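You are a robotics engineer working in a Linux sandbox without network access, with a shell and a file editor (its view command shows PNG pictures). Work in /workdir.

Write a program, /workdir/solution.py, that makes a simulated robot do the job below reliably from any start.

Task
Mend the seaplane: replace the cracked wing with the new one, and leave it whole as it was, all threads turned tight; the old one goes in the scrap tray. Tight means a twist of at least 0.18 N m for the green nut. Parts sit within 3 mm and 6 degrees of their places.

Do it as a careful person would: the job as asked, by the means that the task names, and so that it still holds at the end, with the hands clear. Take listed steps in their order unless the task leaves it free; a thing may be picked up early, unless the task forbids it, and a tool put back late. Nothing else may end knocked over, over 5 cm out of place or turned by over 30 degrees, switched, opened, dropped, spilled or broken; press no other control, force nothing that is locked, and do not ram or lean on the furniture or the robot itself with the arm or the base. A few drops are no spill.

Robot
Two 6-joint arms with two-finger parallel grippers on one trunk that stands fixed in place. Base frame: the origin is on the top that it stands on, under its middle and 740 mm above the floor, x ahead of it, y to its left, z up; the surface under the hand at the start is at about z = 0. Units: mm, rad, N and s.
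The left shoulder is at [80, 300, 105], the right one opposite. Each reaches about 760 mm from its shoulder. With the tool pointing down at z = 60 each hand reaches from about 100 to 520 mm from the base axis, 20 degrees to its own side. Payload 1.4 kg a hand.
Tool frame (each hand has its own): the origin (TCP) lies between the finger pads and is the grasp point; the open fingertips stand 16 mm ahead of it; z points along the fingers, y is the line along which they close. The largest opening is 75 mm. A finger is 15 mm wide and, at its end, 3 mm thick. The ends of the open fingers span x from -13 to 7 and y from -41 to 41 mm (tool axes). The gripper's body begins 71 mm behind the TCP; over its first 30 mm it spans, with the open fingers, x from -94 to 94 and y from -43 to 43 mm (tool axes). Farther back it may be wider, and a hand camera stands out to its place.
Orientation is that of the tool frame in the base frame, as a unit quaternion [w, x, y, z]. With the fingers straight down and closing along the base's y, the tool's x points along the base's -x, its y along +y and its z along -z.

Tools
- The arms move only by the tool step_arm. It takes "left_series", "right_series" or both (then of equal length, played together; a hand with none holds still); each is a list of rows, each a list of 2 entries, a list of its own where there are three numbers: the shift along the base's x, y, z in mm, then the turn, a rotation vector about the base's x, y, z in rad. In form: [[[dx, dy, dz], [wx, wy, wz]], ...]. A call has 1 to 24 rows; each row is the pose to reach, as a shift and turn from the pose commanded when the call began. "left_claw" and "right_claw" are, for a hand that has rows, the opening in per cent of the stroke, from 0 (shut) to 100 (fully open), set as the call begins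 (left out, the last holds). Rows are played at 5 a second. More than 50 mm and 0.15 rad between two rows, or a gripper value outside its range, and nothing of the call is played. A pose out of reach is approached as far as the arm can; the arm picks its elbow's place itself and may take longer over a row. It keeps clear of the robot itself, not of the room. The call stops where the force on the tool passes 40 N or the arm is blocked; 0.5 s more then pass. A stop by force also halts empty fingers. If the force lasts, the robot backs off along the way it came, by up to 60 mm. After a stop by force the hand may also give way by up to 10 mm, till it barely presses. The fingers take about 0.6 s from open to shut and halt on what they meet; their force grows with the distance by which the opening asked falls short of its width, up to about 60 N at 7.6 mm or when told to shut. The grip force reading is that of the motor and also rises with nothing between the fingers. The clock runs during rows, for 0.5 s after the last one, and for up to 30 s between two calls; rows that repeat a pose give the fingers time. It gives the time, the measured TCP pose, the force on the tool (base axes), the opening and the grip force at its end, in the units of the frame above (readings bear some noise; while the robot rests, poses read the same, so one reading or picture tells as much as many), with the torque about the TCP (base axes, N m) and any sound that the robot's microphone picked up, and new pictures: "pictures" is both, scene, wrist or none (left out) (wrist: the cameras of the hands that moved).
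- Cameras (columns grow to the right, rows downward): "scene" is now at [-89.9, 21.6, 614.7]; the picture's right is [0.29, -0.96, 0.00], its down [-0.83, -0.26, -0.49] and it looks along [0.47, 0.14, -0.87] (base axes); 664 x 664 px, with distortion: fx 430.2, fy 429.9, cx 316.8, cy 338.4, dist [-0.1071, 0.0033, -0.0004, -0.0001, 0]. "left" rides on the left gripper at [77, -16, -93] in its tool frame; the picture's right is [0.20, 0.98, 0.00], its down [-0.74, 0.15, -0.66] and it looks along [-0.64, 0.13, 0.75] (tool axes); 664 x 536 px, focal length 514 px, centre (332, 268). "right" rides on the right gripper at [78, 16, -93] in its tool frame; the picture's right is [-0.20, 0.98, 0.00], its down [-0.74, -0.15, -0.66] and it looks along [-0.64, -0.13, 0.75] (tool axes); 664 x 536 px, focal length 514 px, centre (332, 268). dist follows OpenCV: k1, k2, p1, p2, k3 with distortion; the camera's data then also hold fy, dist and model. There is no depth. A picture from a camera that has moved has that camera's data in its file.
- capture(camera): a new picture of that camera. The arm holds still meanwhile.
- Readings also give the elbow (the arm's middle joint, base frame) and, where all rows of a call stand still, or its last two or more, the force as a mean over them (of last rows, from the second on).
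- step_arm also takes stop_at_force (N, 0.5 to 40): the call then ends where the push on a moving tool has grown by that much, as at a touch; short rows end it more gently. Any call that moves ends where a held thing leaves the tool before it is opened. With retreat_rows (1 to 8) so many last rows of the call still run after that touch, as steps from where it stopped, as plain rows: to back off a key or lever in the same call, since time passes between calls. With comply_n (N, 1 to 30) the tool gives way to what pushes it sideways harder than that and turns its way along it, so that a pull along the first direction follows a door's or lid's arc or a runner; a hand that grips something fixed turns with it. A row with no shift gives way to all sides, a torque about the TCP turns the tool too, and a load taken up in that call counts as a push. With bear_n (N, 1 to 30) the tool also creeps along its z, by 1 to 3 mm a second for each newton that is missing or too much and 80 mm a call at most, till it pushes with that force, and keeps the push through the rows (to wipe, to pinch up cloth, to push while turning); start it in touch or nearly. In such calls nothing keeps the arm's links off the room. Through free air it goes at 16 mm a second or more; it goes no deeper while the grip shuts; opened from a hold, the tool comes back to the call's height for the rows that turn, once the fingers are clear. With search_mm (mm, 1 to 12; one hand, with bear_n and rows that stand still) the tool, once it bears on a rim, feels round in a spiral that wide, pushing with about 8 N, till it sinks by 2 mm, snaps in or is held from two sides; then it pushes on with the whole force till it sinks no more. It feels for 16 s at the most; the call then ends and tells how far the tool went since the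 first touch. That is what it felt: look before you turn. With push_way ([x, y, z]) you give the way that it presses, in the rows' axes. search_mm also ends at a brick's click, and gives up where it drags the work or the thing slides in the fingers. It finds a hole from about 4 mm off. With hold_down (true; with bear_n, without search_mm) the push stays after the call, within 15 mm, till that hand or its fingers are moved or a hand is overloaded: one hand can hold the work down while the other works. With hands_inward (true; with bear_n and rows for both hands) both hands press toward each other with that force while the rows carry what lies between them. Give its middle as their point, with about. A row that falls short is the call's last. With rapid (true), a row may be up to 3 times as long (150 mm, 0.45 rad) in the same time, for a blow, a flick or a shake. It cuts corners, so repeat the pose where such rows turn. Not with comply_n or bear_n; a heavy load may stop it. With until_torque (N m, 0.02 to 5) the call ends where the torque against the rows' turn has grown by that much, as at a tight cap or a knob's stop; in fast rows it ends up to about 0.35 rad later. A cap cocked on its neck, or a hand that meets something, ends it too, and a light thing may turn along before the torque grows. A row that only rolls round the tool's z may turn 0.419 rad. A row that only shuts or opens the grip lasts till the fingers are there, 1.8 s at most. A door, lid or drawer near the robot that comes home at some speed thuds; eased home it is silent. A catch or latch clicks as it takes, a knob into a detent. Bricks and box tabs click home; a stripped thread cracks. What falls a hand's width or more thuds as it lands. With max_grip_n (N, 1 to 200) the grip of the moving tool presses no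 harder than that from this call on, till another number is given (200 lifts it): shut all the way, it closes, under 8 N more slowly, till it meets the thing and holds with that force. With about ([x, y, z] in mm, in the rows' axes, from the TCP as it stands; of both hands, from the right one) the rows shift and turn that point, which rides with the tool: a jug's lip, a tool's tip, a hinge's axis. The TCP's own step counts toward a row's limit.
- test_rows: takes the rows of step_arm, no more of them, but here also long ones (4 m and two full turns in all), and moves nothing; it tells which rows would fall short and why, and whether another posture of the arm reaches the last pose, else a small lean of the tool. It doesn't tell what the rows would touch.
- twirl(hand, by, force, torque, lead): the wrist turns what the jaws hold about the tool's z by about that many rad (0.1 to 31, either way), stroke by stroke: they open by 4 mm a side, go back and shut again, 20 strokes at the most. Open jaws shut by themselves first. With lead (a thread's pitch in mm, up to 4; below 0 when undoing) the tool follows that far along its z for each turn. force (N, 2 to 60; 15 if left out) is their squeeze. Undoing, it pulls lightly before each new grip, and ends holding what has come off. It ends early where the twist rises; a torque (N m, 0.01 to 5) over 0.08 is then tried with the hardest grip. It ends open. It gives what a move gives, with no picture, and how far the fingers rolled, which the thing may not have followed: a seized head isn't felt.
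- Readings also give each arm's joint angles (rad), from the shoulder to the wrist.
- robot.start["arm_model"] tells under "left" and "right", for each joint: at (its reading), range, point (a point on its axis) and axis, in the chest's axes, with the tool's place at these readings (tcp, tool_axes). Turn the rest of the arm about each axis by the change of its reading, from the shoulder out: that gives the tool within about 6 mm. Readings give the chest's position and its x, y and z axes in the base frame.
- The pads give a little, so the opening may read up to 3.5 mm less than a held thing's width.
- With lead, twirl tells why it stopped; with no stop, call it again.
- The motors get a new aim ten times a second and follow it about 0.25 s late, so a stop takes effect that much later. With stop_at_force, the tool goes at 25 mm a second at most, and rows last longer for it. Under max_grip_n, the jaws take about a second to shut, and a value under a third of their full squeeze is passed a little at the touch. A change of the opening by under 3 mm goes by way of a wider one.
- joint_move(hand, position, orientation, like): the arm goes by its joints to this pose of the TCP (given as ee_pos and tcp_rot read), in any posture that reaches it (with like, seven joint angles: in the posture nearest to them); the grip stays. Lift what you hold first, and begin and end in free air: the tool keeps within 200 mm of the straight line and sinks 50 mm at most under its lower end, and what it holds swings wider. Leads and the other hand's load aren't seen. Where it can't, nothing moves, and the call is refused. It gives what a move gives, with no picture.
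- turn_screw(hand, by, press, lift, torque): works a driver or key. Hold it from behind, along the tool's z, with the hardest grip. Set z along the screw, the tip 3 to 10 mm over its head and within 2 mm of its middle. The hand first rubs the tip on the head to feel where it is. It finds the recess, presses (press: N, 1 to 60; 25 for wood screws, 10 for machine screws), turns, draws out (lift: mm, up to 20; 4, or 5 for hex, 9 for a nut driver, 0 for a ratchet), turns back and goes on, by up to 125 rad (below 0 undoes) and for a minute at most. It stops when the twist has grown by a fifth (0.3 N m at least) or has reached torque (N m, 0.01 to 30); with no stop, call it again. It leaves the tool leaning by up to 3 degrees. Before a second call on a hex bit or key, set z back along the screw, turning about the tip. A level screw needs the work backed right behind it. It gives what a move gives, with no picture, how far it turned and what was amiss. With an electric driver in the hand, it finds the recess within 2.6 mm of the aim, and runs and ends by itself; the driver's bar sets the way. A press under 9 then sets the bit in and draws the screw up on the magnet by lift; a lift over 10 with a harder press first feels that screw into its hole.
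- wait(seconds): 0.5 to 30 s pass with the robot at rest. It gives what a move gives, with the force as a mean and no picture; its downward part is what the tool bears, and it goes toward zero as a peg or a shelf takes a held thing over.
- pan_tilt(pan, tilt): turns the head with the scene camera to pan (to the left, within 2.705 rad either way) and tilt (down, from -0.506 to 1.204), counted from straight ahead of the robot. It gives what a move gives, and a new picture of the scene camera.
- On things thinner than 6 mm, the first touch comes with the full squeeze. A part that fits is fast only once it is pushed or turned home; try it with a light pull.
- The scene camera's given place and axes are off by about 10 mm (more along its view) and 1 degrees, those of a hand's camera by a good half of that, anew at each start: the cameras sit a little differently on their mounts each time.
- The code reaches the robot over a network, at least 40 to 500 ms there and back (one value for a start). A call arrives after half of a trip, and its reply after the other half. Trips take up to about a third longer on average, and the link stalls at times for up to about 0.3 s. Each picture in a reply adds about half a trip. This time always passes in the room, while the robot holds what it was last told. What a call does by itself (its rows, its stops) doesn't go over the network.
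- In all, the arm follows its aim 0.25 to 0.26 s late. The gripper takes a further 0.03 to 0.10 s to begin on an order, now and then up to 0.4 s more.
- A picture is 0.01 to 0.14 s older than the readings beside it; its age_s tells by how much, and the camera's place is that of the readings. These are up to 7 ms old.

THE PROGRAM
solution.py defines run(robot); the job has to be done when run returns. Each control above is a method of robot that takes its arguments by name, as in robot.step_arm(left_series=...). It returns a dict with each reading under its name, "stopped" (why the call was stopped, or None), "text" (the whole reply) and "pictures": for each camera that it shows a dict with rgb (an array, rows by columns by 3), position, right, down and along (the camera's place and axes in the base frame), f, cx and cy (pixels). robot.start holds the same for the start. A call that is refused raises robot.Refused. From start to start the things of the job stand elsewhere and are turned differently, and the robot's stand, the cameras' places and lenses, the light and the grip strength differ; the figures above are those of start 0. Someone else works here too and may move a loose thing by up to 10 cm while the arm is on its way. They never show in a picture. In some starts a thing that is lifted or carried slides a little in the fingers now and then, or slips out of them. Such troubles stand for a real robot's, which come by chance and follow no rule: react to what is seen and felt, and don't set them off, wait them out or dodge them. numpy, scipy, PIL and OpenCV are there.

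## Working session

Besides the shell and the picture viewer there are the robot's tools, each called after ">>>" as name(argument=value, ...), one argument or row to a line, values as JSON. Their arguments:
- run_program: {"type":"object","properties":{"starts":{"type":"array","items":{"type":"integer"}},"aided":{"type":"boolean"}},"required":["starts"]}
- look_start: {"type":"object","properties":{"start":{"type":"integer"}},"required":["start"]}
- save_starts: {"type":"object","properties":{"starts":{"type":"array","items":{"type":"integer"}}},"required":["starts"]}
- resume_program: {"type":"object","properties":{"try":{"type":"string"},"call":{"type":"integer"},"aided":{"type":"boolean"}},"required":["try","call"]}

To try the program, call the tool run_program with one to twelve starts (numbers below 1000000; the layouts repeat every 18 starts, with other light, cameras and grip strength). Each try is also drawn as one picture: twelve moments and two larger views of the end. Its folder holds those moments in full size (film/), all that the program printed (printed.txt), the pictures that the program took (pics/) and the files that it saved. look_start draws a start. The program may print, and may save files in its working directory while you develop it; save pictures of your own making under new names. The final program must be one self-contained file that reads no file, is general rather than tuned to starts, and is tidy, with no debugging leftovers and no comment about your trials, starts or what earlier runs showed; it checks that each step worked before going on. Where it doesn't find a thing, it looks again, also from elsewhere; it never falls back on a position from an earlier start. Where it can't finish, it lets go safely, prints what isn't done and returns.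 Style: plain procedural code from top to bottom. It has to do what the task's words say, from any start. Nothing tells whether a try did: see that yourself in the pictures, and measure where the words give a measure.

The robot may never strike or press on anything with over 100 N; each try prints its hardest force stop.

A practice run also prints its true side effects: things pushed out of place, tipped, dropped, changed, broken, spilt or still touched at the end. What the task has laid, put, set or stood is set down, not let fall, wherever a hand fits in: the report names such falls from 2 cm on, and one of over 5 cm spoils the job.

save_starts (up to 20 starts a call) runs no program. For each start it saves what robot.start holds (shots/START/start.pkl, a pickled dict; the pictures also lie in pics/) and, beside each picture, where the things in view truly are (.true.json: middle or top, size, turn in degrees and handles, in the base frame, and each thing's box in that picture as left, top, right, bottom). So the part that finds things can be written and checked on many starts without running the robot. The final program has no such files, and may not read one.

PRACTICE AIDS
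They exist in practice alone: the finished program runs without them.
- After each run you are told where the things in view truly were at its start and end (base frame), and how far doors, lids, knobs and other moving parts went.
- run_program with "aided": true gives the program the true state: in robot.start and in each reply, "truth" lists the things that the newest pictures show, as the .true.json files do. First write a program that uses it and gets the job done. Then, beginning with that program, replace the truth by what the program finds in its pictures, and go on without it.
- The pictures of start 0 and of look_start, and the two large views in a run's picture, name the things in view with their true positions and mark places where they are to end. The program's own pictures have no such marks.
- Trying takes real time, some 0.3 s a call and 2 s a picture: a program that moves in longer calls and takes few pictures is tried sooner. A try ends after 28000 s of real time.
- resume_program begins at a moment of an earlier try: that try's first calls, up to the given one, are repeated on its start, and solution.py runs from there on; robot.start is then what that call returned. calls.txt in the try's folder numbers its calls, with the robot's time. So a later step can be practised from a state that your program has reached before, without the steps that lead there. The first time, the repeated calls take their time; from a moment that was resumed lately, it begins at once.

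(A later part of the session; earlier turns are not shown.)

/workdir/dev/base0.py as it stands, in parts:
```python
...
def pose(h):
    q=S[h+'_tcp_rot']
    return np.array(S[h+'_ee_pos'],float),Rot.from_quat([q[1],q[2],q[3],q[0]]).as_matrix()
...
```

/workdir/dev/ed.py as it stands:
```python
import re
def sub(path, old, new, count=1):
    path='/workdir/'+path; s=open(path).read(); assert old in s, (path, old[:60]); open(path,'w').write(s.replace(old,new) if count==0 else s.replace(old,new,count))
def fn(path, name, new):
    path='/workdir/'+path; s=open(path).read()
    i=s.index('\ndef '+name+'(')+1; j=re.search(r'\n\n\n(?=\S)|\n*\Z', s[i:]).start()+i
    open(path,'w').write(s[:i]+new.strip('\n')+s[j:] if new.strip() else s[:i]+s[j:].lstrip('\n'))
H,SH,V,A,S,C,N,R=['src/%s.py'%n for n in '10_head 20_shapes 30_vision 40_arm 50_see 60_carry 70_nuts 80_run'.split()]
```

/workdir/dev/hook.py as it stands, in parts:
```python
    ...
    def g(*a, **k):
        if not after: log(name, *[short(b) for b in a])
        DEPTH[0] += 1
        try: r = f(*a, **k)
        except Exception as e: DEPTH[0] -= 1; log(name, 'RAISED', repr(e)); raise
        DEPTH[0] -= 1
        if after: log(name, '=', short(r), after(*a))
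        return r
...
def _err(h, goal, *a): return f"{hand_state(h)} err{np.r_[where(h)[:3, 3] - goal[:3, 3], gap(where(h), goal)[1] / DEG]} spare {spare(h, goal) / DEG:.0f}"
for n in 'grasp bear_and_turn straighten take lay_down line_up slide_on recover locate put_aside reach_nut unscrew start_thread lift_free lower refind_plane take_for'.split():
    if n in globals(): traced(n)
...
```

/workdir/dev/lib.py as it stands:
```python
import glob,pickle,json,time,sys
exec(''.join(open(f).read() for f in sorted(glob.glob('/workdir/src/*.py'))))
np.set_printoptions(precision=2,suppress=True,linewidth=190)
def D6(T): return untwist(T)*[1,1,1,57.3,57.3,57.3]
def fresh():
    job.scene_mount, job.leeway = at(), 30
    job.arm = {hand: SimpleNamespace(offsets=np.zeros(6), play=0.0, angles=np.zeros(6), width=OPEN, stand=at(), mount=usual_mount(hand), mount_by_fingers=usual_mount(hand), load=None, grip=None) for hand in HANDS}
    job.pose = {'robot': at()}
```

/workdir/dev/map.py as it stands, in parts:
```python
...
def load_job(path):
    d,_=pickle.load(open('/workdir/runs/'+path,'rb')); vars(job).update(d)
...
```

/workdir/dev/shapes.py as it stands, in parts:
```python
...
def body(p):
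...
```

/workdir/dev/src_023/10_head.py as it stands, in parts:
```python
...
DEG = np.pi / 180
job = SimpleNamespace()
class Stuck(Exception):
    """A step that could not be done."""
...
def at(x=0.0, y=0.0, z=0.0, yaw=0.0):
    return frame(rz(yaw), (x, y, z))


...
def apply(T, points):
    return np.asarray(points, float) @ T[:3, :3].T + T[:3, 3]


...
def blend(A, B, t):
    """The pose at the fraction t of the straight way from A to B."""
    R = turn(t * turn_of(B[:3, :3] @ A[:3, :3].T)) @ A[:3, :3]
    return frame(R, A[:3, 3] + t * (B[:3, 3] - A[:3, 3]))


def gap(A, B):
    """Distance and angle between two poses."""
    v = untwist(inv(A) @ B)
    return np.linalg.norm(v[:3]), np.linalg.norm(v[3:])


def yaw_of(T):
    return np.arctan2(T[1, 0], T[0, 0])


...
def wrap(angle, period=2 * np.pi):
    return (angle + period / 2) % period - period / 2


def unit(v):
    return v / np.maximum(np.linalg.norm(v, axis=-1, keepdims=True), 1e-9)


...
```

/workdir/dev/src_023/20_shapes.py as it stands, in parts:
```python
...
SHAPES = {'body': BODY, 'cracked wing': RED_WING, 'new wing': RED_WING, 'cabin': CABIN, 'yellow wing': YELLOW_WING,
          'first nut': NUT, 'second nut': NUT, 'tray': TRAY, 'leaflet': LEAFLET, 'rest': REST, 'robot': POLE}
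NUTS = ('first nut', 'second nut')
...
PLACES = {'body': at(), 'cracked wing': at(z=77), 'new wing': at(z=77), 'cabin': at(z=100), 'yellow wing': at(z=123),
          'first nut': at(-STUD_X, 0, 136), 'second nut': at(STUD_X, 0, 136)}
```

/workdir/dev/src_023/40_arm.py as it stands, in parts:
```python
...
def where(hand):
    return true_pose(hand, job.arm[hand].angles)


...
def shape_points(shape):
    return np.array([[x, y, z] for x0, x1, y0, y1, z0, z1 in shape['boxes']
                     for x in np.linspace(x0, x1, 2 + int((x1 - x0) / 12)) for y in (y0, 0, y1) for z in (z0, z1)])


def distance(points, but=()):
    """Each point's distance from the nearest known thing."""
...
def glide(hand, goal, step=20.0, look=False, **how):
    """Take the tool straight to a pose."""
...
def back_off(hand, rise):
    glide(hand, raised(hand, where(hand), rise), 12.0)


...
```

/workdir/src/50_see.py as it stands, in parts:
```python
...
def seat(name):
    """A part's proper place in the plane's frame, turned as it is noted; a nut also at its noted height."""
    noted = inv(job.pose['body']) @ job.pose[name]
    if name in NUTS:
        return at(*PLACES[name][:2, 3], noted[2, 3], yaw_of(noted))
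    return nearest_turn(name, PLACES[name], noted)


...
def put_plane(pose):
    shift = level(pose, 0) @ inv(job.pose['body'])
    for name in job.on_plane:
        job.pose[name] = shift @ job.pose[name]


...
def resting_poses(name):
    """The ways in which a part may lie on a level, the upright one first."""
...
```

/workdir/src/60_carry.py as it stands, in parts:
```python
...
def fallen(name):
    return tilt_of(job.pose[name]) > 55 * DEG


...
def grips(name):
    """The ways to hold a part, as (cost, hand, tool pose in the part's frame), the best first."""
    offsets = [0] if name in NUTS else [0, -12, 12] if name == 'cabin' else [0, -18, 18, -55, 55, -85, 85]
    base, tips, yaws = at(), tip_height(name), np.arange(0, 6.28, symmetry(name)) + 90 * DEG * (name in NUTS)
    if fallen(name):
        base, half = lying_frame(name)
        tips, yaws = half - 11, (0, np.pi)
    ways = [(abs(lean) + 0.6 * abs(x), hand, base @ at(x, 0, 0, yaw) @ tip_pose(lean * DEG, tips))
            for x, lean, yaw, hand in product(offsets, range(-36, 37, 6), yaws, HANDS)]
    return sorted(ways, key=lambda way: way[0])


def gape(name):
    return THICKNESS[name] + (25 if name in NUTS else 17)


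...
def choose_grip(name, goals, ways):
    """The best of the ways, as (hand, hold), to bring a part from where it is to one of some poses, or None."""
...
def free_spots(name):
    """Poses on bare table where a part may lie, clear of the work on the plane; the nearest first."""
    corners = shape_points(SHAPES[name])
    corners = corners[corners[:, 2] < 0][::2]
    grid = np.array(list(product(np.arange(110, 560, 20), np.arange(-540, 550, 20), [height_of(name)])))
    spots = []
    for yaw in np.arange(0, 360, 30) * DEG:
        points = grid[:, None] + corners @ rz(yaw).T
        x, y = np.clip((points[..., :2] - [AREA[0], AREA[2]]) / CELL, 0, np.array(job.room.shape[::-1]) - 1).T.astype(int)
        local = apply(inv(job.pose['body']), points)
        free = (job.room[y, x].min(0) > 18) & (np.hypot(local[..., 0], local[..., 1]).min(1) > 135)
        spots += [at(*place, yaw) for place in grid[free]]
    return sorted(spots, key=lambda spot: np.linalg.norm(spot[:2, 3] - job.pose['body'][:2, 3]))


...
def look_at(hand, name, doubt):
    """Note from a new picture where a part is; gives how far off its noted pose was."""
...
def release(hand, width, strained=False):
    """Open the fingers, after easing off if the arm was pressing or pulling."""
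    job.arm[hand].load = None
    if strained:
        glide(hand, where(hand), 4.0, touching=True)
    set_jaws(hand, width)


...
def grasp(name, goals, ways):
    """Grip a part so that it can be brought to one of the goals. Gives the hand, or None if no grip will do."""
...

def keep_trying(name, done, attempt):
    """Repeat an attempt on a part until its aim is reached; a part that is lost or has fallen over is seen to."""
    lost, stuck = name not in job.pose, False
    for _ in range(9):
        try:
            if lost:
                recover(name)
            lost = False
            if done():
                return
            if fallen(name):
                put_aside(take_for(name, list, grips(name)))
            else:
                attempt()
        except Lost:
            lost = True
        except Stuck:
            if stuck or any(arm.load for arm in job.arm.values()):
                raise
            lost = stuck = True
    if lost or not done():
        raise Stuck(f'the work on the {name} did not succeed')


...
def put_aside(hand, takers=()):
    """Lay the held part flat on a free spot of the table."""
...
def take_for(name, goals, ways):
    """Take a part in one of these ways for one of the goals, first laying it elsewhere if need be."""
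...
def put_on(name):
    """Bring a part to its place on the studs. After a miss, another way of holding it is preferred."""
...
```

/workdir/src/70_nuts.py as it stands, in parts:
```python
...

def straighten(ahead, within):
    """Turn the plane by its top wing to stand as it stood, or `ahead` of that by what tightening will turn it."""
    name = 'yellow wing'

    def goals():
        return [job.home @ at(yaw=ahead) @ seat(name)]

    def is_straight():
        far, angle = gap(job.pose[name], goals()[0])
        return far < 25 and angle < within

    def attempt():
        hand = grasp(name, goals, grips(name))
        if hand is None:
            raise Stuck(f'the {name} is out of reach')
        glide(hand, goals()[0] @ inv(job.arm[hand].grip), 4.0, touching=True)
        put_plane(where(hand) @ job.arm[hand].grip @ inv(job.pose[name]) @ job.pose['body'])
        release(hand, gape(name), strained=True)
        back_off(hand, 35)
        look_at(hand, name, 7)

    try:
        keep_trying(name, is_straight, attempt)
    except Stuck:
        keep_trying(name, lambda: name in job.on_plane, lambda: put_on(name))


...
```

>>> run_program(
  starts=[58,59,61,62,66,69,70,71,72,73,74,75],
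  aided=true,
)

```text
start 58: the program ran to its end; ended at 1440 s after 655 calls; force stops 0; side effects: none; picture: runs/025_start58/film.png
truly, at the start (base frame, mm): seaplane body middle [233.0, -64.0, 70.0], turned -126.0 degrees; new wing middle [189.0, 152.0, 19.0], turned 7.0 degrees; cabin block middle [206.0, -45.0, 100.0], turned -126.0 degrees; yellow wing middle [206.0, -45.0, 123.0], turned -126.0 degrees; green nut middle [226.0, -18.0, 136.0], turned -126.0 degrees; green nut middle [187.0, -71.0, 136.0], turned -126.0 degrees; cracked wing middle [206.0, -45.0, 77.0], turned -126.0 degrees; scrap top [305.0, -320.0, 4.0], turned -90.0 degrees; scrap tray middle [305.0, -320.0, 14.0], turned -90.0 degrees; wing rest middle [189.0, 152.0, 7.0], turned -83.0 degrees; seaplane leaflet middle [606.0, -68.0, 133.0], turned -89.0 degrees
truly, at the end (base frame, mm): seaplane body middle [224.0, -66.0, 70.0], turned -134.0 degrees; new wing middle [200.0, -43.0, 77.0], turned -134.0 degrees; cabin block middle [200.0, -42.0, 100.0], turned -134.0 degrees; yellow wing middle [200.0, -42.0, 123.0], turned -135.0 degrees; green nut middle [223.0, -19.0, 136.0], turned -130.0 degrees; green nut middle [177.0, -66.0, 136.0], turned -107.0 degrees; cracked wing middle [314.0, -320.0, 9.0], turned 179.0 degrees; scrap top [305.0, -320.0, 4.0], turned -90.0 degrees; scrap tray middle [305.0, -320.0, 14.0], turned -90.0 degrees; wing rest middle [189.0, 152.0, 7.0], turned -83.0 degrees

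start 59: the program ran to its end; ended at 1541 s after 772 calls; force stops 0; side effects: none; picture: runs/025_start59/film.png
truly, at the start (base frame, mm): seaplane body middle [333.0, -14.0, 70.0], turned -112.0 degrees; new wing middle [229.0, 175.0, 19.0], turned 2.0 degrees; cabin block middle [302.0, -1.0, 100.0], turned -112.0 degrees; yellow wing middle [302.0, -1.0, 123.0], turned -112.0 degrees; green nut middle [315.0, 29.0, 136.0], turned -112.0 degrees; green nut middle [290.0, -32.0, 136.0], turned -112.0 degrees; cracked wing middle [302.0, -1.0, 77.0], turned -112.0 degrees; scrap top [355.0, -270.0, 4.0], turned -90.0 degrees; scrap tray middle [355.0, -270.0, 14.0], turned -90.0 degrees; wing rest middle [229.0, 175.0, 7.0], turned -88.0 degrees; seaplane leaflet middle [625.0, 29.0, 133.0], turned -88.0 degrees
truly, at the end (base frame, mm): seaplane body middle [331.0, -18.0, 70.0], turned -118.0 degrees; new wing middle [302.0, -2.0, 77.0], turned -118.0 degrees; cabin block middle [302.0, -2.0, 100.0], turned -119.0 degrees; yellow wing middle [301.0, -2.0, 123.0], turned -118.0 degrees; green nut middle [317.0, 27.0, 136.0], turned -73.0 degrees; green nut middle [286.0, -32.0, 136.0], turned 18.0 degrees; cracked wing middle [364.0, -269.0, 9.0], turned -180.0 degrees; scrap top [355.0, -270.0, 4.0], turned -90.0 degrees; scrap tray middle [355.0, -270.0, 14.0], turned -90.0 degrees; wing rest middle [229.0, 175.0, 7.0], turned -88.0 degrees

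start 61: the program ran to its end; ended at 1740 s after 767 calls; force stops 0; side effects: none; picture: runs/025_start61/film.png
truly, at the start (base frame, mm): seaplane body middle [349.0, 31.0, 70.0], turned -63.0 degrees; new wing middle [294.0, 267.0, 19.0], turned -14.0 degrees; cabin block middle [319.0, 16.0, 100.0], turned -63.0 degrees; yellow wing middle [319.0, 16.0, 123.0], turned -63.0 degrees; green nut middle [304.0, 46.0, 136.0], turned -63.0 degrees; green nut middle [334.0, -13.0, 136.0], turned -63.0 degrees; cracked wing middle [319.0, 16.0, 77.0], turned -63.0 degrees; scrap top [355.0, -170.0, 4.0], turned -90.0 degrees; wing rest middle [294.0, 267.0, 7.0], turned -104.0 degrees; scrap tray middle [355.0, -170.0, 14.0], turned -90.0 degrees; seaplane leaflet middle [638.0, 88.0, 133.0], turned -89.0 degrees
truly, at the end (base frame, mm): seaplane body middle [352.0, 27.0, 70.0], turned -68.0 degrees; new wing middle [322.0, 15.0, 77.0], turned -69.0 degrees; cabin block middle [322.0, 15.0, 100.0], turned -69.0 degrees; yellow wing middle [321.0, 15.0, 123.0], turned -67.0 degrees; green nut middle [309.0, 46.0, 136.0], turned -76.0 degrees; green nut middle [333.0, -16.0, 136.0], turned 39.0 degrees; cracked wing middle [365.0, -169.0, 9.0], turned 1.0 degrees; scrap top [355.0, -170.0, 4.0], turned -90.0 degrees; wing rest middle [294.0, 267.0, 7.0], turned -104.0 degrees; scrap tray middle [355.0, -170.0, 14.0], turned -90.0 degrees

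start 62: the program ran to its end; ended at 1360 s after 715 calls; force stops 0; side effects: none; picture: runs/025_start62/film.png
truly, at the start (base frame, mm): seaplane body middle [279.0, -62.0, 70.0], turned -116.0 degrees; new wing middle [223.0, 144.0, 19.0], turned 6.0 degrees; cabin block middle [249.0, -47.0, 100.0], turned -116.0 degrees; yellow wing middle [249.0, -47.0, 123.0], turned -116.0 degrees; green nut middle [264.0, -18.0, 136.0], turned -116.0 degrees; green nut middle [234.0, -77.0, 136.0], turned -116.0 degrees; cracked wing middle [249.0, -47.0, 77.0], turned -116.0 degrees; scrap top [355.0, -270.0, 4.0], turned -90.0 degrees; scrap tray middle [355.0, -270.0, 14.0], turned -90.0 degrees; wing rest middle [223.0, 144.0, 7.0], turned -84.0 degrees; seaplane leaflet middle [615.0, 67.0, 133.0], turned -82.0 degrees
truly, at the end (base frame, mm): seaplane body middle [270.0, -67.0, 70.0], turned -128.0 degrees; new wing middle [244.0, -46.0, 77.0], turned -128.0 degrees; cabin block middle [245.0, -47.0, 100.0], turned -128.0 degrees; yellow wing middle [244.0, -46.0, 123.0], turned -127.0 degrees; green nut middle [265.0, -21.0, 136.0], turned -30.0 degrees; green nut middle [224.0, -73.0, 136.0], turned 0.0 degrees; cracked wing middle [363.0, -271.0, 9.0], turned 179.0 degrees; scrap top [355.0, -270.0, 4.0], turned -90.0 degrees; scrap tray middle [355.0, -270.0, 14.0], turned -90.0 degrees; wing rest middle [223.0, 144.0, 7.0], turned -84.0 degrees

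start 66: the program ran to its end; ended at 804 s after 372 calls; force stops 0; side effects: none; picture: runs/025_start66/film.png
truly, at the start (base frame, mm): seaplane body middle [197.0, 22.0, 70.0], turned -103.0 degrees; new wing middle [300.0, 247.0, 19.0], turned 9.0 degrees; cabin block middle [165.0, 29.0, 100.0], turned -103.0 degrees; yellow wing middle [165.0, 29.0, 123.0], turned -103.0 degrees; green nut middle [172.0, 62.0, 136.0], turned -103.0 degrees; green nut middle [157.0, -3.0, 136.0], turned -103.0 degrees; cracked wing middle [165.0, 29.0, 77.0], turned -103.0 degrees; scrap top [305.0, -220.0, 4.0], turned -90.0 degrees; wing rest middle [300.0, 247.0, 7.0], turned -81.0 degrees; scrap tray middle [305.0, -220.0, 14.0], turned -90.0 degrees; seaplane leaflet middle [564.0, 129.0, 133.0], turned -88.0 degrees
truly, at the end (base frame, mm): seaplane body middle [188.0, 20.0, 70.0], turned -87.0 degrees; new wing middle [155.0, 18.0, 77.0], turned -87.0 degrees; cabin block middle [330.0, 81.0, 21.0], turned -64.0 degrees; yellow wing middle [316.0, 410.0, 5.0], turned -1.0 degrees; green nut middle [373.0, 151.0, 8.0], turned -61.0 degrees; green nut middle [256.0, 333.0, 8.0], turned -31.0 degrees; cracked wing middle [307.0, -216.0, 9.0], turned 179.0 degrees; scrap top [305.0, -220.0, 4.0], turned -90.0 degrees; wing rest middle [300.0, 247.0, 7.0], turned -81.0 degrees; scrap tray middle [305.0, -220.0, 14.0], turned -90.0 degrees; seaplane leaflet middle [564.0, 129.0, 133.0], turned -88.0 degrees
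EXC <run_path>.Stuck: the cabin is out of reach

start 69: the program ran to its end; ended at 1445 s after 718 calls; force stops 0; side effects: none; picture: runs/025_start69/film.png
truly, at the start (base frame, mm): seaplane body middle [384.0, -106.0, 70.0], turned -101.0 degrees; new wing middle [221.0, 155.0, 19.0], turned 0.0 degrees; cabin block middle [352.0, -100.0, 100.0], turned -101.0 degrees; yellow wing middle [352.0, -100.0, 123.0], turned -101.0 degrees; green nut middle [358.0, -67.0, 136.0], turned -101.0 degrees; green nut middle [346.0, -132.0, 136.0], turned -101.0 degrees; cracked wing middle [352.0, -100.0, 77.0], turned -101.0 degrees; scrap top [355.0, -270.0, 4.0], turned -90.0 degrees; scrap tray middle [355.0, -270.0, 14.0], turned -90.0 degrees; wing rest middle [221.0, 155.0, 7.0], turned -90.0 degrees; seaplane leaflet middle [646.0, -41.0, 133.0], turned -94.0 degrees
truly, at the end (base frame, mm): seaplane body middle [379.0, -119.0, 70.0], turned -110.0 degrees; new wing middle [347.0, -108.0, 77.0], turned 70.0 degrees; cabin block middle [347.0, -108.0, 100.0], turned -110.0 degrees; yellow wing middle [347.0, -108.0, 123.0], turned -109.0 degrees; green nut middle [358.0, -77.0, 136.0], turned -41.0 degrees; green nut middle [336.0, -139.0, 136.0], turned 5.0 degrees; cracked wing middle [366.0, -273.0, 9.0], turned 177.0 degrees; scrap top [355.0, -270.0, 4.0], turned -90.0 degrees; scrap tray middle [355.0, -270.0, 14.0], turned -90.0 degrees; wing rest middle [221.0, 155.0, 7.0], turned -90.0 degrees

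start 70: the program ran to its end; ended at 1502 s after 706 calls; force stops 0; side effects: none; picture: runs/025_start70/film.png
truly, at the start (base frame, mm): seaplane body middle [339.0, 93.0, 70.0], turned -129.0 degrees; new wing middle [285.0, 331.0, 19.0], turned -20.0 degrees; cabin block middle [313.0, 114.0, 100.0], turned -129.0 degrees; yellow wing middle [313.0, 114.0, 123.0], turned -129.0 degrees; green nut middle [333.0, 140.0, 136.0], turned -129.0 degrees; green nut middle [292.0, 88.0, 136.0], turned -129.0 degrees; cracked wing middle [313.0, 114.0, 77.0], turned -129.0 degrees; scrap top [305.0, -120.0, 4.0], turned -90.0 degrees; wing rest middle [285.0, 331.0, 7.0], turned -110.0 degrees; scrap tray middle [305.0, -120.0, 14.0], turned -90.0 degrees; seaplane leaflet middle [602.0, 63.0, 133.0], turned -89.0 degrees
truly, at the end (base frame, mm): seaplane body middle [335.0, 87.0, 70.0], turned -143.0 degrees; new wing middle [315.0, 113.0, 77.0], turned 37.0 degrees; cabin block middle [315.0, 113.0, 100.0], turned -143.0 degrees; yellow wing middle [315.0, 113.0, 123.0], turned -142.0 degrees; green nut middle [341.0, 133.0, 136.0], turned -62.0 degrees; green nut middle [289.0, 93.0, 136.0], turned -35.0 degrees; cracked wing middle [312.0, -121.0, 9.0], turned -180.0 degrees; scrap top [305.0, -120.0, 4.0], turned -90.0 degrees; wing rest middle [285.0, 331.0, 7.0], turned -110.0 degrees; scrap tray middle [305.0, -120.0, 14.0], turned -90.0 degrees

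start 71: the program ran to its end; ended at 1545 s after 655 calls; force stops 0; side effects: none; picture: runs/025_start71/film.png
truly, at the start (base frame, mm): seaplane body middle [242.0, 20.0, 70.0], turned -126.0 degrees; new wing middle [325.0, 260.0, 19.0], turned 18.0 degrees; cabin block middle [215.0, 39.0, 100.0], turned -126.0 degrees; yellow wing middle [215.0, 39.0, 123.0], turned -126.0 degrees; green nut middle [235.0, 66.0, 136.0], turned -126.0 degrees; green nut middle [196.0, 13.0, 136.0], turned -126.0 degrees; cracked wing middle [215.0, 39.0, 77.0], turned -126.0 degrees; scrap top [355.0, -220.0, 4.0], turned -90.0 degrees; wing rest middle [325.0, 260.0, 7.0], turned -72.0 degrees; scrap tray middle [355.0, -220.0, 14.0], turned -90.0 degrees; seaplane leaflet middle [646.0, -28.0, 133.0], turned -92.0 degrees
truly, at the end (base frame, mm): seaplane body middle [240.0, 20.0, 70.0], turned -131.0 degrees; new wing middle [215.0, 42.0, 77.0], turned 48.0 degrees; cabin block middle [215.0, 42.0, 100.0], turned -132.0 degrees; yellow wing middle [214.0, 43.0, 123.0], turned -131.0 degrees; green nut middle [236.0, 67.0, 136.0], turned -44.0 degrees; green nut middle [193.0, 18.0, 136.0], turned 71.0 degrees; cracked wing middle [366.0, -222.0, 9.0], turned 179.0 degrees; scrap top [355.0, -220.0, 4.0], turned -90.0 degrees; wing rest middle [325.0, 260.0, 7.0], turned -72.0 degrees; scrap tray middle [355.0, -220.0, 14.0], turned -90.0 degrees

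start 72: the program ran to its end; ended at 1293 s after 666 calls; force stops 0; side effects: none; picture: runs/025_start72/film.png
truly, at the start (base frame, mm): seaplane body middle [259.0, 82.0, 70.0], turned -70.0 degrees; new wing middle [385.0, 329.0, 19.0], turned 33.0 degrees; cabin block middle [228.0, 71.0, 100.0], turned -70.0 degrees; yellow wing middle [228.0, 71.0, 123.0], turned -70.0 degrees; green nut middle [217.0, 102.0, 136.0], turned -70.0 degrees; green nut middle [239.0, 40.0, 136.0], turned -70.0 degrees; cracked wing middle [228.0, 71.0, 77.0], turned -70.0 degrees; scrap top [355.0, -120.0, 4.0], turned -90.0 degrees; wing rest middle [385.0, 329.0, 7.0], turned -57.0 degrees; scrap tray middle [355.0, -120.0, 14.0], turned -90.0 degrees; seaplane leaflet middle [645.0, 175.0, 133.0], turned -87.0 degrees
truly, at the end (base frame, mm): seaplane body middle [262.0, 76.0, 70.0], turned -81.0 degrees; new wing middle [230.0, 71.0, 77.0], turned -82.0 degrees; cabin block middle [229.0, 71.0, 100.0], turned -82.0 degrees; yellow wing middle [229.0, 71.0, 123.0], turned -80.0 degrees; green nut middle [224.0, 104.0, 136.0], turned -31.0 degrees; green nut middle [234.0, 39.0, 136.0], turned -90.0 degrees; cracked wing middle [358.0, -120.0, 9.0], turned 179.0 degrees; scrap top [355.0, -120.0, 4.0], turned -90.0 degrees; wing rest middle [383.0, 329.0, 7.0], turned -54.0 degrees; scrap tray middle [355.0, -120.0, 14.0], turned -90.0 degrees

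start 73: the program ran to its end; ended at 1411 s after 652 calls; force stops 0; side effects: none; picture: runs/025_start73/film.png
truly, at the start (base frame, mm): seaplane body middle [213.0, -7.0, 70.0], turned -91.0 degrees; new wing middle [233.0, 191.0, 19.0], turned 5.0 degrees; cabin block middle [180.0, -6.0, 100.0], turned -91.0 degrees; yellow wing middle [180.0, -6.0, 123.0], turned -91.0 degrees; green nut middle [181.0, 27.0, 136.0], turned -91.0 degrees; green nut middle [179.0, -39.0, 136.0], turned -91.0 degrees; cracked wing middle [180.0, -6.0, 77.0], turned -91.0 degrees; scrap top [355.0, -220.0, 4.0], turned -90.0 degrees; scrap tray middle [355.0, -220.0, 14.0], turned -90.0 degrees; wing rest middle [233.0, 191.0, 7.0], turned -85.0 degrees; seaplane leaflet middle [663.0, -27.0, 133.0], turned -90.0 degrees
truly, at the end (base frame, mm): seaplane body middle [213.0, -13.0, 70.0], turned -101.0 degrees; new wing middle [180.0, -6.0, 77.0], turned -102.0 degrees; cabin block middle [180.0, -6.0, 100.0], turned -102.0 degrees; yellow wing middle [180.0, -6.0, 123.0], turned -100.0 degrees; green nut middle [186.0, 26.0, 136.0], turned 59.0 degrees; green nut middle [173.0, -39.0, 136.0], turned -31.0 degrees; cracked wing middle [364.0, -217.0, 9.0], turned 180.0 degrees; scrap top [355.0, -220.0, 4.0], turned -90.0 degrees; scrap tray middle [355.0, -220.0, 14.0], turned -90.0 degrees; wing rest middle [233.0, 191.0, 7.0], turned -85.0 degrees

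start 74: the program ran to its end; ended at 1402 s after 701 calls; force stops 0; side effects: none; picture: runs/025_start74/film.png
truly, at the start (base frame, mm): seaplane body middle [282.0, -35.0, 70.0], turned -117.0 degrees; new wing middle [251.0, 180.0, 19.0], turned 9.0 degrees; cabin block middle [253.0, -20.0, 100.0], turned -117.0 degrees; yellow wing middle [253.0, -20.0, 123.0], turned -117.0 degrees; green nut middle [268.0, 10.0, 136.0], turned -117.0 degrees; green nut middle [238.0, -49.0, 136.0], turned -117.0 degrees; cracked wing middle [253.0, -20.0, 77.0], turned -117.0 degrees; scrap top [355.0, -270.0, 4.0], turned -90.0 degrees; scrap tray middle [355.0, -270.0, 14.0], turned -90.0 degrees; wing rest middle [251.0, 180.0, 7.0], turned -81.0 degrees; seaplane leaflet middle [639.0, -60.0, 133.0], turned -89.0 degrees
truly, at the end (base frame, mm): seaplane body middle [277.0, -42.0, 70.0], turned -126.0 degrees; new wing middle [251.0, -22.0, 77.0], turned 54.0 degrees; cabin block middle [251.0, -22.0, 100.0], turned -126.0 degrees; yellow wing middle [250.0, -22.0, 123.0], turned -125.0 degrees; green nut middle [270.0, 4.0, 136.0], turned -96.0 degrees; green nut middle [231.0, -49.0, 136.0], turned 14.0 degrees; cracked wing middle [361.0, -269.0, 9.0], turned 180.0 degrees; scrap top [355.0, -270.0, 4.0], turned -90.0 degrees; scrap tray middle [355.0, -270.0, 14.0], turned -90.0 degrees; wing rest middle [251.0, 180.0, 7.0], turned -81.0 degrees

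start 75: the program ran to its end; ended at 1493 s after 725 calls; force stops 0; side effects: none; picture: runs/025_start75/film.png
truly, at the start (base frame, mm): seaplane body middle [321.0, 38.0, 70.0], turned -79.0 degrees; new wing middle [380.0, 294.0, 19.0], turned 0.0 degrees; cabin block middle [289.0, 31.0, 100.0], turned -79.0 degrees; yellow wing middle [289.0, 31.0, 123.0], turned -79.0 degrees; green nut middle [282.0, 64.0, 136.0], turned -79.0 degrees; green nut middle [295.0, -1.0, 136.0], turned -79.0 degrees; cracked wing middle [289.0, 31.0, 77.0], turned -79.0 degrees; scrap top [355.0, -170.0, 4.0], turned -90.0 degrees; wing rest middle [380.0, 294.0, 7.0], turned -90.0 degrees; scrap tray middle [355.0, -170.0, 14.0], turned -90.0 degrees; seaplane leaflet middle [654.0, -31.0, 133.0], turned -88.0 degrees
truly, at the end (base frame, mm): seaplane body middle [328.0, 34.0, 70.0], turned -91.0 degrees; new wing middle [294.0, 34.0, 77.0], turned -92.0 degrees; cabin block middle [294.0, 34.0, 100.0], turned -92.0 degrees; yellow wing middle [294.0, 34.0, 123.0], turned -90.0 degrees; green nut middle [295.0, 67.0, 136.0], turned -131.0 degrees; green nut middle [294.0, 1.0, 136.0], turned -137.0 degrees; cracked wing middle [363.0, -171.0, 9.0], turned 180.0 degrees; scrap top [355.0, -170.0, 4.0], turned -90.0 degrees; wing rest middle [380.0, 294.0, 7.0], turned -90.0 degrees; scrap tray middle [355.0, -170.0, 14.0], turned -90.0 degrees
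```

```bash
cd /workdir; for s in 58 59 61 62 66 69 70 71 72 73 74 75; do echo "== $s $(awk '/=====/{k=$3} /line_up (left|right)/{c[k]++} END{for(i=7;i<=11;i++) printf "%d ", c[i]}' runs/025_start$s/log.txt)"; grep -E "!!|recover|refind" runs/025_start$s/log.txt | sed -E 's/ +/ /g' | cut -c1-130 | head -8; done; grep -E "TRUTH|=====|RAISED|choose_|lower|lay_down|locate" runs/025_start66/log.txt | awk -F'[][]' '$2>=330' | sed -E 's/ +/ /g' | cut -c1-170
```

```text
== 58 1 1 1 1 1 
== 59 4 1 1 1 1 
[411] !! step_arm stopped in row 5 (right hand): the held thing left the tool; the commanded pose is now the measured one | stoppe
[411] recover cabin
[413] refind_plane cabin
== 61 1 1 1 1 1 
[328] recover cracked wing
[330] refind_plane cracked wing
== 62 1 1 1 1 1 
[370] !! step_arm stopped in row 5 (right hand): the held thing left the tool; the commanded pose is now the measured one | stoppe
[370] recover cabin
[372] refind_plane cabin
[446] !! step_arm None | right hand out of reach, approached as far as the arm can: row 3 (row 3: joint 4 at its end (1 is at the 
== 66 1 1 0 0 0 
[345] !! step_arm stopped in row 7 (left hand): the held thing left the tool; the commanded pose is now the measured one | stopped
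[345] recover cabin
[347] refind_plane cabin
[354] recover cabin
[356] refind_plane cabin
[362] recover cabin
[364] refind_plane cabin
== 69 2 1 1 1 1 
== 70 2 2 1 1 1 
== 71 1 1 1 1 1 
== 72 2 1 1 1 1 
[314] !! step_arm stopped in row 8 (left hand): the held thing left the tool; the commanded pose is now the measured one | stopped
[314] recover new wing
[316] refind_plane new wing
== 73 1 1 1 1 1 
[375] recover first nut
[377] refind_plane first nut
== 74 1 1 1 1 1 
[525] recover second nut
[527] refind_plane second nut
== 75 1 1 2 1 1 
[334] TRUTH {'new wing': [(155, 18, 77, -87, 0)]}
[334] ===== 8 put_on cabin sim 693.4 real 701
[334] choose_grip = (left,[ -3.3 0. 14.3 180. 12. ]) 
[345] TRUTH {'cabin bloc': [(372, 19, 21, -64, 90)]}
[345] play_rows RAISED Lost('cabin')
[345] line_up RAISED Lost('cabin')
[345] slide_on RAISED Lost('cabin')
[351] locate cabin ([417.6 53.1 174.6 -60.3 10.2])
[353] choose_grip = (left,[ -1.6 -26.9 0. 174.2 90. ]) 
[354] TRUTH {'cabin bloc': [(333, 76, 21, -64, 90)]}
[354] look_at RAISED Lost('cabin')
[354] grasp RAISED Lost('cabin')
[354] take RAISED Lost('cabin')
[354] take_for RAISED Lost('cabin')
[359] TRUTH {'cabin bloc': [(330, 81, 21, -64, 90)]}
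[359] locate cabin ([371.7 26.5 21.4 -63. 90. ])
[362] choose_grip = None 
[362] choose_grip = None 
[362] take_for RAISED Stuck('the cabin is out of reach')
[366] locate cabin ([328.1 87.5 20.9 -62.8 90. ])
[368] choose_grip = None 
[368] choose_grip = None 
[368] take_for RAISED Stuck('the cabin is out of reach')
```

View /workdir/runs/025_start66/film.png

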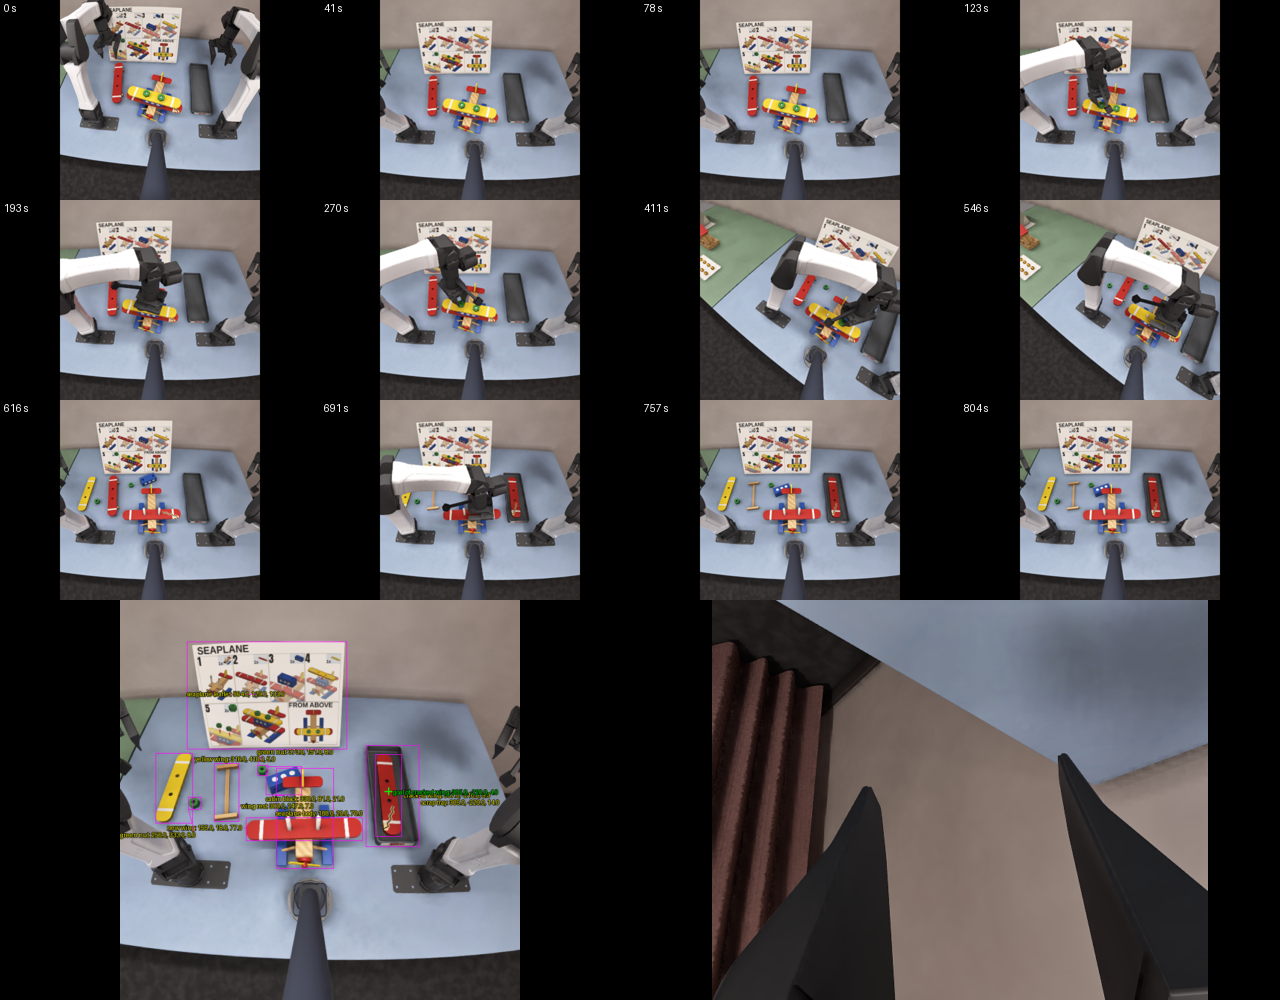

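```bash
cd /workdir && cat dev/map.py | head -20; for s in 59 61 62 72 73 74; do echo "== $s"; n=$(grep -m1 " recover " runs/025_start$s/log.txt | sed -E 's/^\[([0-9]+)\].*/\1/'); grep -E "TRUTH|=====|RAISED|choose_grip|locate|lay_down " runs/025_start$s/log.txt | awk -F'[][]' -v n=$n '$2>=n-9 && $2<=n+30' | sed -E 's/ +/ /g' | grep -v -E "(take|take_for|grasp|line_up|slide_on|put_aside|start_thread|lay_down) RAISED" | cut -c1-130 | head -14; done
```

```text
exec(open('/workdir/dev/lib.py').read())
def load_job(path):
    d,_=pickle.load(open('/workdir/runs/'+path,'rb')); vars(job).update(d)
def draw_map(extra=()):
    im=cv2.cvtColor(np.clip(job.room*4+60*(job.room>0),0,200).astype(np.uint8),cv2.COLOR_GRAY2BGR)
    def box(shape,T,col):
        for x0,x1,y0,y1,_,_ in shape['boxes']:
            p=apply(T,[[x0,y0,0],[x1,y0,0],[x1,y1,0],[x0,y1,0]])[:,:2]
            cv2.polylines(im,[((p-[AREA[0],AREA[2]])/CELL).astype(np.int32)],True,col,1)
    for n,T in job.pose.items(): box(SHAPES[n],T,(0,255,0) if n in NUTS else (0,255,255) if n=='yellow wing' else (255,128,0) if n=='cabin' else (0,0,255))
    for n,T in extra: box(SHAPES[n],T,(255,0,255))
    return np.ascontiguousarray(im.transpose(1,0,2)[::-1,::-1])
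== 59
[411] play_rows RAISED Lost('cabin')
[411] lift_free RAISED Lost('cabin')
[415] TRUTH {'cabin bloc': [(549, -377, 18, -149, 0)]}
[415] locate cabin ([ 550.9 -379.7 66.9 -150.1 0.5])
[417] choose_grip = (right,[ 4.9 -0. 14.4 -0. 18. ]) 
[428] TRUTH {'cabin bloc': [(301, -16, 165, -99, 0)]}
== 61
[320] choose_grip = (right,[ 3.3 0. 14.3 180. 12. ]) 
[328] play_rows RAISED Lost('cracked wing')
[328] lift_free RAISED Lost('cracked wing')
[332] TRUTH {'seaplane b': [(349, 28, 70, -54, 0)], 'cracked wi': [(321, 9, 77, -55, 0)]}
[333] choose_grip = (right,[ 3.3 0. 14.3 180. 12. ]) 
[343] lay_down right [ 352.5 -177.5 9. 0. 0. ]
[344] TRUTH {'seaplane b': [(349, 28, 70, -55, 0)], 'cracked wi': [(363, -168, 53, 1, 1)]}
[351] TRUTH {'cracked wi': [(365, -169, 9, 1, 0)]}
[353] ===== 6 gather sim 863.6 real 810
[353] ===== 7 put_on new wing sim 863.6 real 810
[353] choose_grip = (left,[ 4.9 -0. 14.4 -0. 18. ]) 
== 62
[370] play_rows RAISED Lost('cabin')
[370] lift_free RAISED Lost('cabin')
[374] TRUTH {'cabin bloc': [(371, -385, 18, 180, 0)]}
[374] locate cabin ([ 371.2 -379.2 64.1 -179.8 0.5])
[376] choose_grip = (right,[ 3.3 -0. 14.3 -0. 12. ]) 
[383] TRUTH {'cabin bloc': [(248, -51, 166, -109, 0)]}
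[388] TRUTH {'cabin bloc': [(247, -50, 163, -110, 0)]}
== 72
[305] TRUTH {'cracked wi': [(358, -120, 9, 179, 0)]}
[307] ===== 6 gather sim 647.6 real 660
[307] ===== 7 put_on new wing sim 647.6 real 660
[307] choose_grip = (left,[ -1.7 0. 14. 180. 6. ]) 
[314] TRUTH {'new wing': [(372, 327, 19, 39, 0)], 'wing rest': [(383, 329, 7, -54, 0)]}
[314] play_rows RAISED Lost('new wing')
[318] locate new wing ([365.4 243.9 136.9 8.2 3.1])
[320] choose_grip = (left,[ -1.7 0. 14. 180. 6. ]) 
[330] TRUTH {'new wing': [(229, 59, 152, -58, 0)]}
== 73
[372] TRUTH {'yellow win': [(183, -8, 123, -86, 0)]}
[372] ===== 10 screw_on first nut sim 806.1 real 785
[372] choose_grip = (left,[ -1. -0.6 11.8 -150. 4. ]) 
[375] TRUTH {'green nut': [(231, 230, 8, -59, 0), (399, -98, 8, 180, 0)]}
[375] look_at RAISED Lost('first nut')
[379] locate first nut ([221.3 232. 8.6 -59.6 0.1])
[381] choose_grip = (left,[ -1. 0.6 11.8 150. 4. ]) 
[389] TRUTH {'green nut': [(181, 24, 154, 46, 1), (399, -98, 8, 180, 0)]}
[400] TRUTH {'new wing': [(182, -8, 77, -86, 0)], 'cabin bloc': [(181, -7, 100, -86, 0)], 'yellow win': [(182, -8, 123, -86, 0)], 
== 74
[516] TRUTH {'yellow win': [(249, -12, 123, -122, 0)], 'green nut': [(266, 16, 137, 126, 0), (239, -392, 8, 152, 0)]}
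[523] ===== 11 screw_on second nut sim 1069.9 real 997
[523] choose_grip = (right,[ 1. 0.6 11.8 30. 4. ]) 
[525] TRUTH {'seaplane b': [(276, -30, 70, -122, 0)], 'new wing': [(248, -12, 77, 58, 0)], 'cabin bloc': [(248, -11, 100, -122, 0)
[525] look_at RAISED Lost('second nut')
[529] locate second nut ([ 252.3 -452.1 8. 150.7 0.1])
[531] choose_grip = (right,[ 1. -0.6 11.8 -30. 4. ]) 
[539] TRUTH {'green nut': [(266, 16, 137, 31, 0), (231, -39, 155, -16, 0)]}
[551] TRUTH {'seaplane b': [(273, -37, 70, -126, 0)], 'new wing': [(246, -18, 77, 55, 0)], 'cabin bloc': [(246, -18, 100, -126, 0)
```

```bash
cd /workdir && cat > dev/t25.py <<'EOF'
exec(open('/workdir/dev/map.py').read())
rng=np.random.default_rng(1)
runs=['025_start%d'%s for s in (58,59,61,62,69,70,71,72,73,74,75)]
def sample(run,k,name):
    load_job(f'{run}/job{k}.pkl')
    for a in job.arm.values(): a.load=None
    spot=job.pose[name]; body=job.pose['body']; pts=shape_points(SHAPES[name])
    for _ in range(100):
        lie=resting_poses(name)[0 if 'wing' in name else rng.choice([0,0,1])]
        t=rng.uniform(0,0.8); p=body[:2,3]+t*(spot[:2,3]-body[:2,3])+rng.normal(0,25,2)
        yaw=rng.uniform(0,6.28) if name in NUTS else yaw_of(body)+t*wrap(yaw_of(spot)-yaw_of(body),np.pi)+rng.normal(0,0.3)
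        way=unit(rng.normal(size=2))
        for s in range(0,90,4):
            T=at(*(p+s*way),0,yaw)@lie
            if distance(apply(T,pts),[name]).min()>0.5: job.pose[name]=T; return True
    return False
def cases(n):
    for name,k in (('first nut',10),('second nut',11),('cabin',8),('cabin',5),('yellow wing',9),('new wing',7)):
        yield name,k,[(run,) for run in runs for _ in range(n)]
if __name__=='__main__':
    for name,k,cs in cases(int(sys.argv[1])):
        bad=[];t0=time.time()
        for run, in cs:
            if sample(run,k,name) and choose_grip(name,[],grips(name)) is None:
                L=inv(job.pose['body'])@job.pose[name]; bad.append(f"({L[0,3]:.0f},{L[1,3]:.0f}{'F' if fallen(name) else ''})")
        print(name,k,len(bad),'/',len(cs),' '.join(bad[:16]),round(time.time()-t0))
EOF
python3 dev/t25.py 4
```

```text
first nut 10 28 / 44 (36,116) (86,69F) (-136,-34) (-108,-15) (-106,-9) (-26,139) (-50,137F) (-85,-43) (-18,129) (91,25) (24,186F) (46,149) (91,-14) (98,29F) (-89,18) (-139,-40F) 3
second nut 11 29 / 44 (65,116) (-28,178) (5,122) (51,119) (31,158) (90,42) (128,-8) (129,-28F) (119,-52) (110,47F) (81,-43F) (136,-12) (113,49F) (90,43) (86,30) (-158,-51F) 3
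cabin 8 11 / 44 (122,62) (122,63) (-37,168) (3,180) (-120,39F) (82,109) (122,-24) (146,22) (140,44F) (-7,175) (54,178F) 3
cabin 5 6 / 44 (118,32) (-28,172) (50,173) (-38,174F) (227,-40F) (-121,17) 3
yellow wing 9 6 / 44 (105,76) (-202,-115) (-162,-70) (115,92) (99,97) (96,112) 8
new wing 7 2 / 44 (-161,101) (-209,47) 14
```

```bash
cd /workdir && cp -r src dev/src_025 && cat > /tmp/e.py <<'EOF'
exec(open('/workdir/dev/ed.py').read())
sub(C, "[0, -12, 12] if name == 'cabin'", "[0, -12, 12, -30, 30] if name == 'cabin'")
sub(C, """        local = apply(inv(job.pose['body']), points)
        free = (job.room[y, x].min(0) > 18) & (np.hypot(local[..., 0], local[..., 1]).min(1) > 135)
""", """        free = job.room[y, x].min(0) > 18
        for plane, (along, radius) in product((job.pose['body'], job.home), ((0, 135), (110, 90))):
            free &= np.linalg.norm(points[..., :2] - apply(plane, [0, along, 0])[:2], axis=2).min(1) > radius
""")
sub(C, '''def keep_trying(name, done, attempt):''', '''def top_part():
    return max((name for name in job.on_plane if name not in NUTS), key=lambda name: PLACES[name][2, 3])


def slide_plane(goal):
    """Slide the plane over the table to a pose, holding it by its topmost part."""
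    name = top_part()
    hand = grasp(name, lambda: [goal @ seat(name)], grips(name))
    if hand is None:
        raise Stuck('the seaplane is out of reach')
    glide(hand, goal @ seat(name) @ inv(job.arm[hand].grip), 4.0, touching=True)
    put_plane(where(hand) @ job.arm[hand].grip @ inv(job.pose[name]) @ job.pose['body'])
    release(hand, gape(name), strained=True)
    back_off(hand, 35)
    look_at(hand, name, 7)


def room_for(name):
    """The nearest pose to which the plane can be slid so that a hand gets at a part beside it."""
    def uncovers(pose):
        put_plane(pose)
        choice = choose_grip(name, [], grips(name))
        put_plane(here)
        return choice is not None

    def room(pose):
        return distance(apply(pose, points), job.on_plane).min()

    here, handle = job.pose['body'], top_part()
    points = np.vstack([apply(PLACES[part], SHAPES[part]['points'][::3]) for part in job.on_plane])
    least = min(10, room(here) - 2)
    moves = product((30, 60, 90, 120, 150), (0, -20, 20, -40, 40, -60, 60), np.arange(0, 360, 30) * DEG)
    for far, yaw, way in sorted(moves, key=lambda move: move[0] + 1.5 * abs(move[1])):
        goal = at(far * np.cos(way), far * np.sin(way)) @ here @ at(yaw=yaw * DEG)
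        if (handle != 'body' and all(room(blend(here, goal, share)) > least for share in np.linspace(1, 0.1, 10))
                and uncovers(blend(here, goal, 0.8)) and uncovers(goal)
                and choose_grip(handle, [goal @ seat(handle)], grips(handle))):
            return goal
    raise Stuck(f'the {name} is out of reach')


def fetch_out(name):
    """Slide the plane away from a part that no hand gets at, lay the part elsewhere, and slide the plane back."""
    stood = job.pose['body']
    slide_plane(room_for(name))
    put_aside(take_for(name, list, grips(name)))
    slide_plane(stood)


def keep_trying(name, done, attempt):''')
sub(C, """            if fallen(name):
                put_aside(take_for(name, list, grips(name)))
""", """            if name not in job.on_plane and choose_grip(name, [], grips(name)) is None:
                fetch_out(name)
            elif fallen(name):
                put_aside(take_for(name, list, grips(name)))
""")
fn(N, 'straighten', '''
def straighten(ahead, within):
    """Slide the plane to where it stood, or turned `ahead` of that by what the tightening will turn it back."""
    name = 'yellow wing'

    def is_straight():
        far, angle = gap(job.pose['body'], job.home @ at(yaw=ahead))
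        return name in job.on_plane and far < 25 and angle < within

    try:
        keep_trying(name, is_straight, lambda: slide_plane(job.home @ at(yaw=ahead)))
    except Stuck:
        put_on(name)
''')
EOF
python3 /tmp/e.py && cat > dev/t26.py <<'EOF'
__name__='x'
exec(open('/workdir/dev/t25.py').read())
for name,k,cs in list(cases(int(sys.argv[1])))+[('first nut',2,[(r,) for r in runs]*2)]:
    bad=[];mv=[];t0=time.time()
    for run, in cs:
        if sample(run,k,name) and choose_grip(name,[],grips(name)) is None:
            L=inv(job.pose['body'])@job.pose[name]
            try: g=gap(room_for(name),job.pose['body']); mv.append(f'{g[0]:.0f}/{g[1]/DEG:.0f}')
            except Stuck: bad.append(f"{run[-2:]}({L[0,3]:.0f},{L[1,3]:.0f}{'F' if fallen(name) else ''})")
    print(name,k,'bad',len(bad),'/',len(cs),' '.join(bad[:12]),'| moves',len(mv),' '.join(mv[:10]),round(time.time()-t0),flush=True)
EOF
timeout 570 python3 dev/t26.py 3
```

```text
first nut 10 bad 0 / 33  | moves 21 30/0 30/0 30/0 30/0 60/40 30/40 30/20 30/20 30/0 30/0 36
second nut 11 bad 0 / 33  | moves 21 30/0 30/0 30/20 30/0 30/0 60/20 30/0 30/0 60/0 90/0 32
cabin 8 bad 0 / 33  | moves 2 60/0 30/0 6
cabin 5 bad 0 / 33  | moves 8 30/20 60/0 30/20 30/0 30/0 30/0 30/0 30/0 13
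yellow wing 9 bad 0 / 33  | moves 1 30/0 7
new wing 7 bad 1 / 33 62(12,-122) | moves 0  6
first nut 2 bad 0 / 22  | moves 10 30/0 30/0 30/20 60/20 30/0 90/60 30/40 30/0 30/0 30/0 17
```

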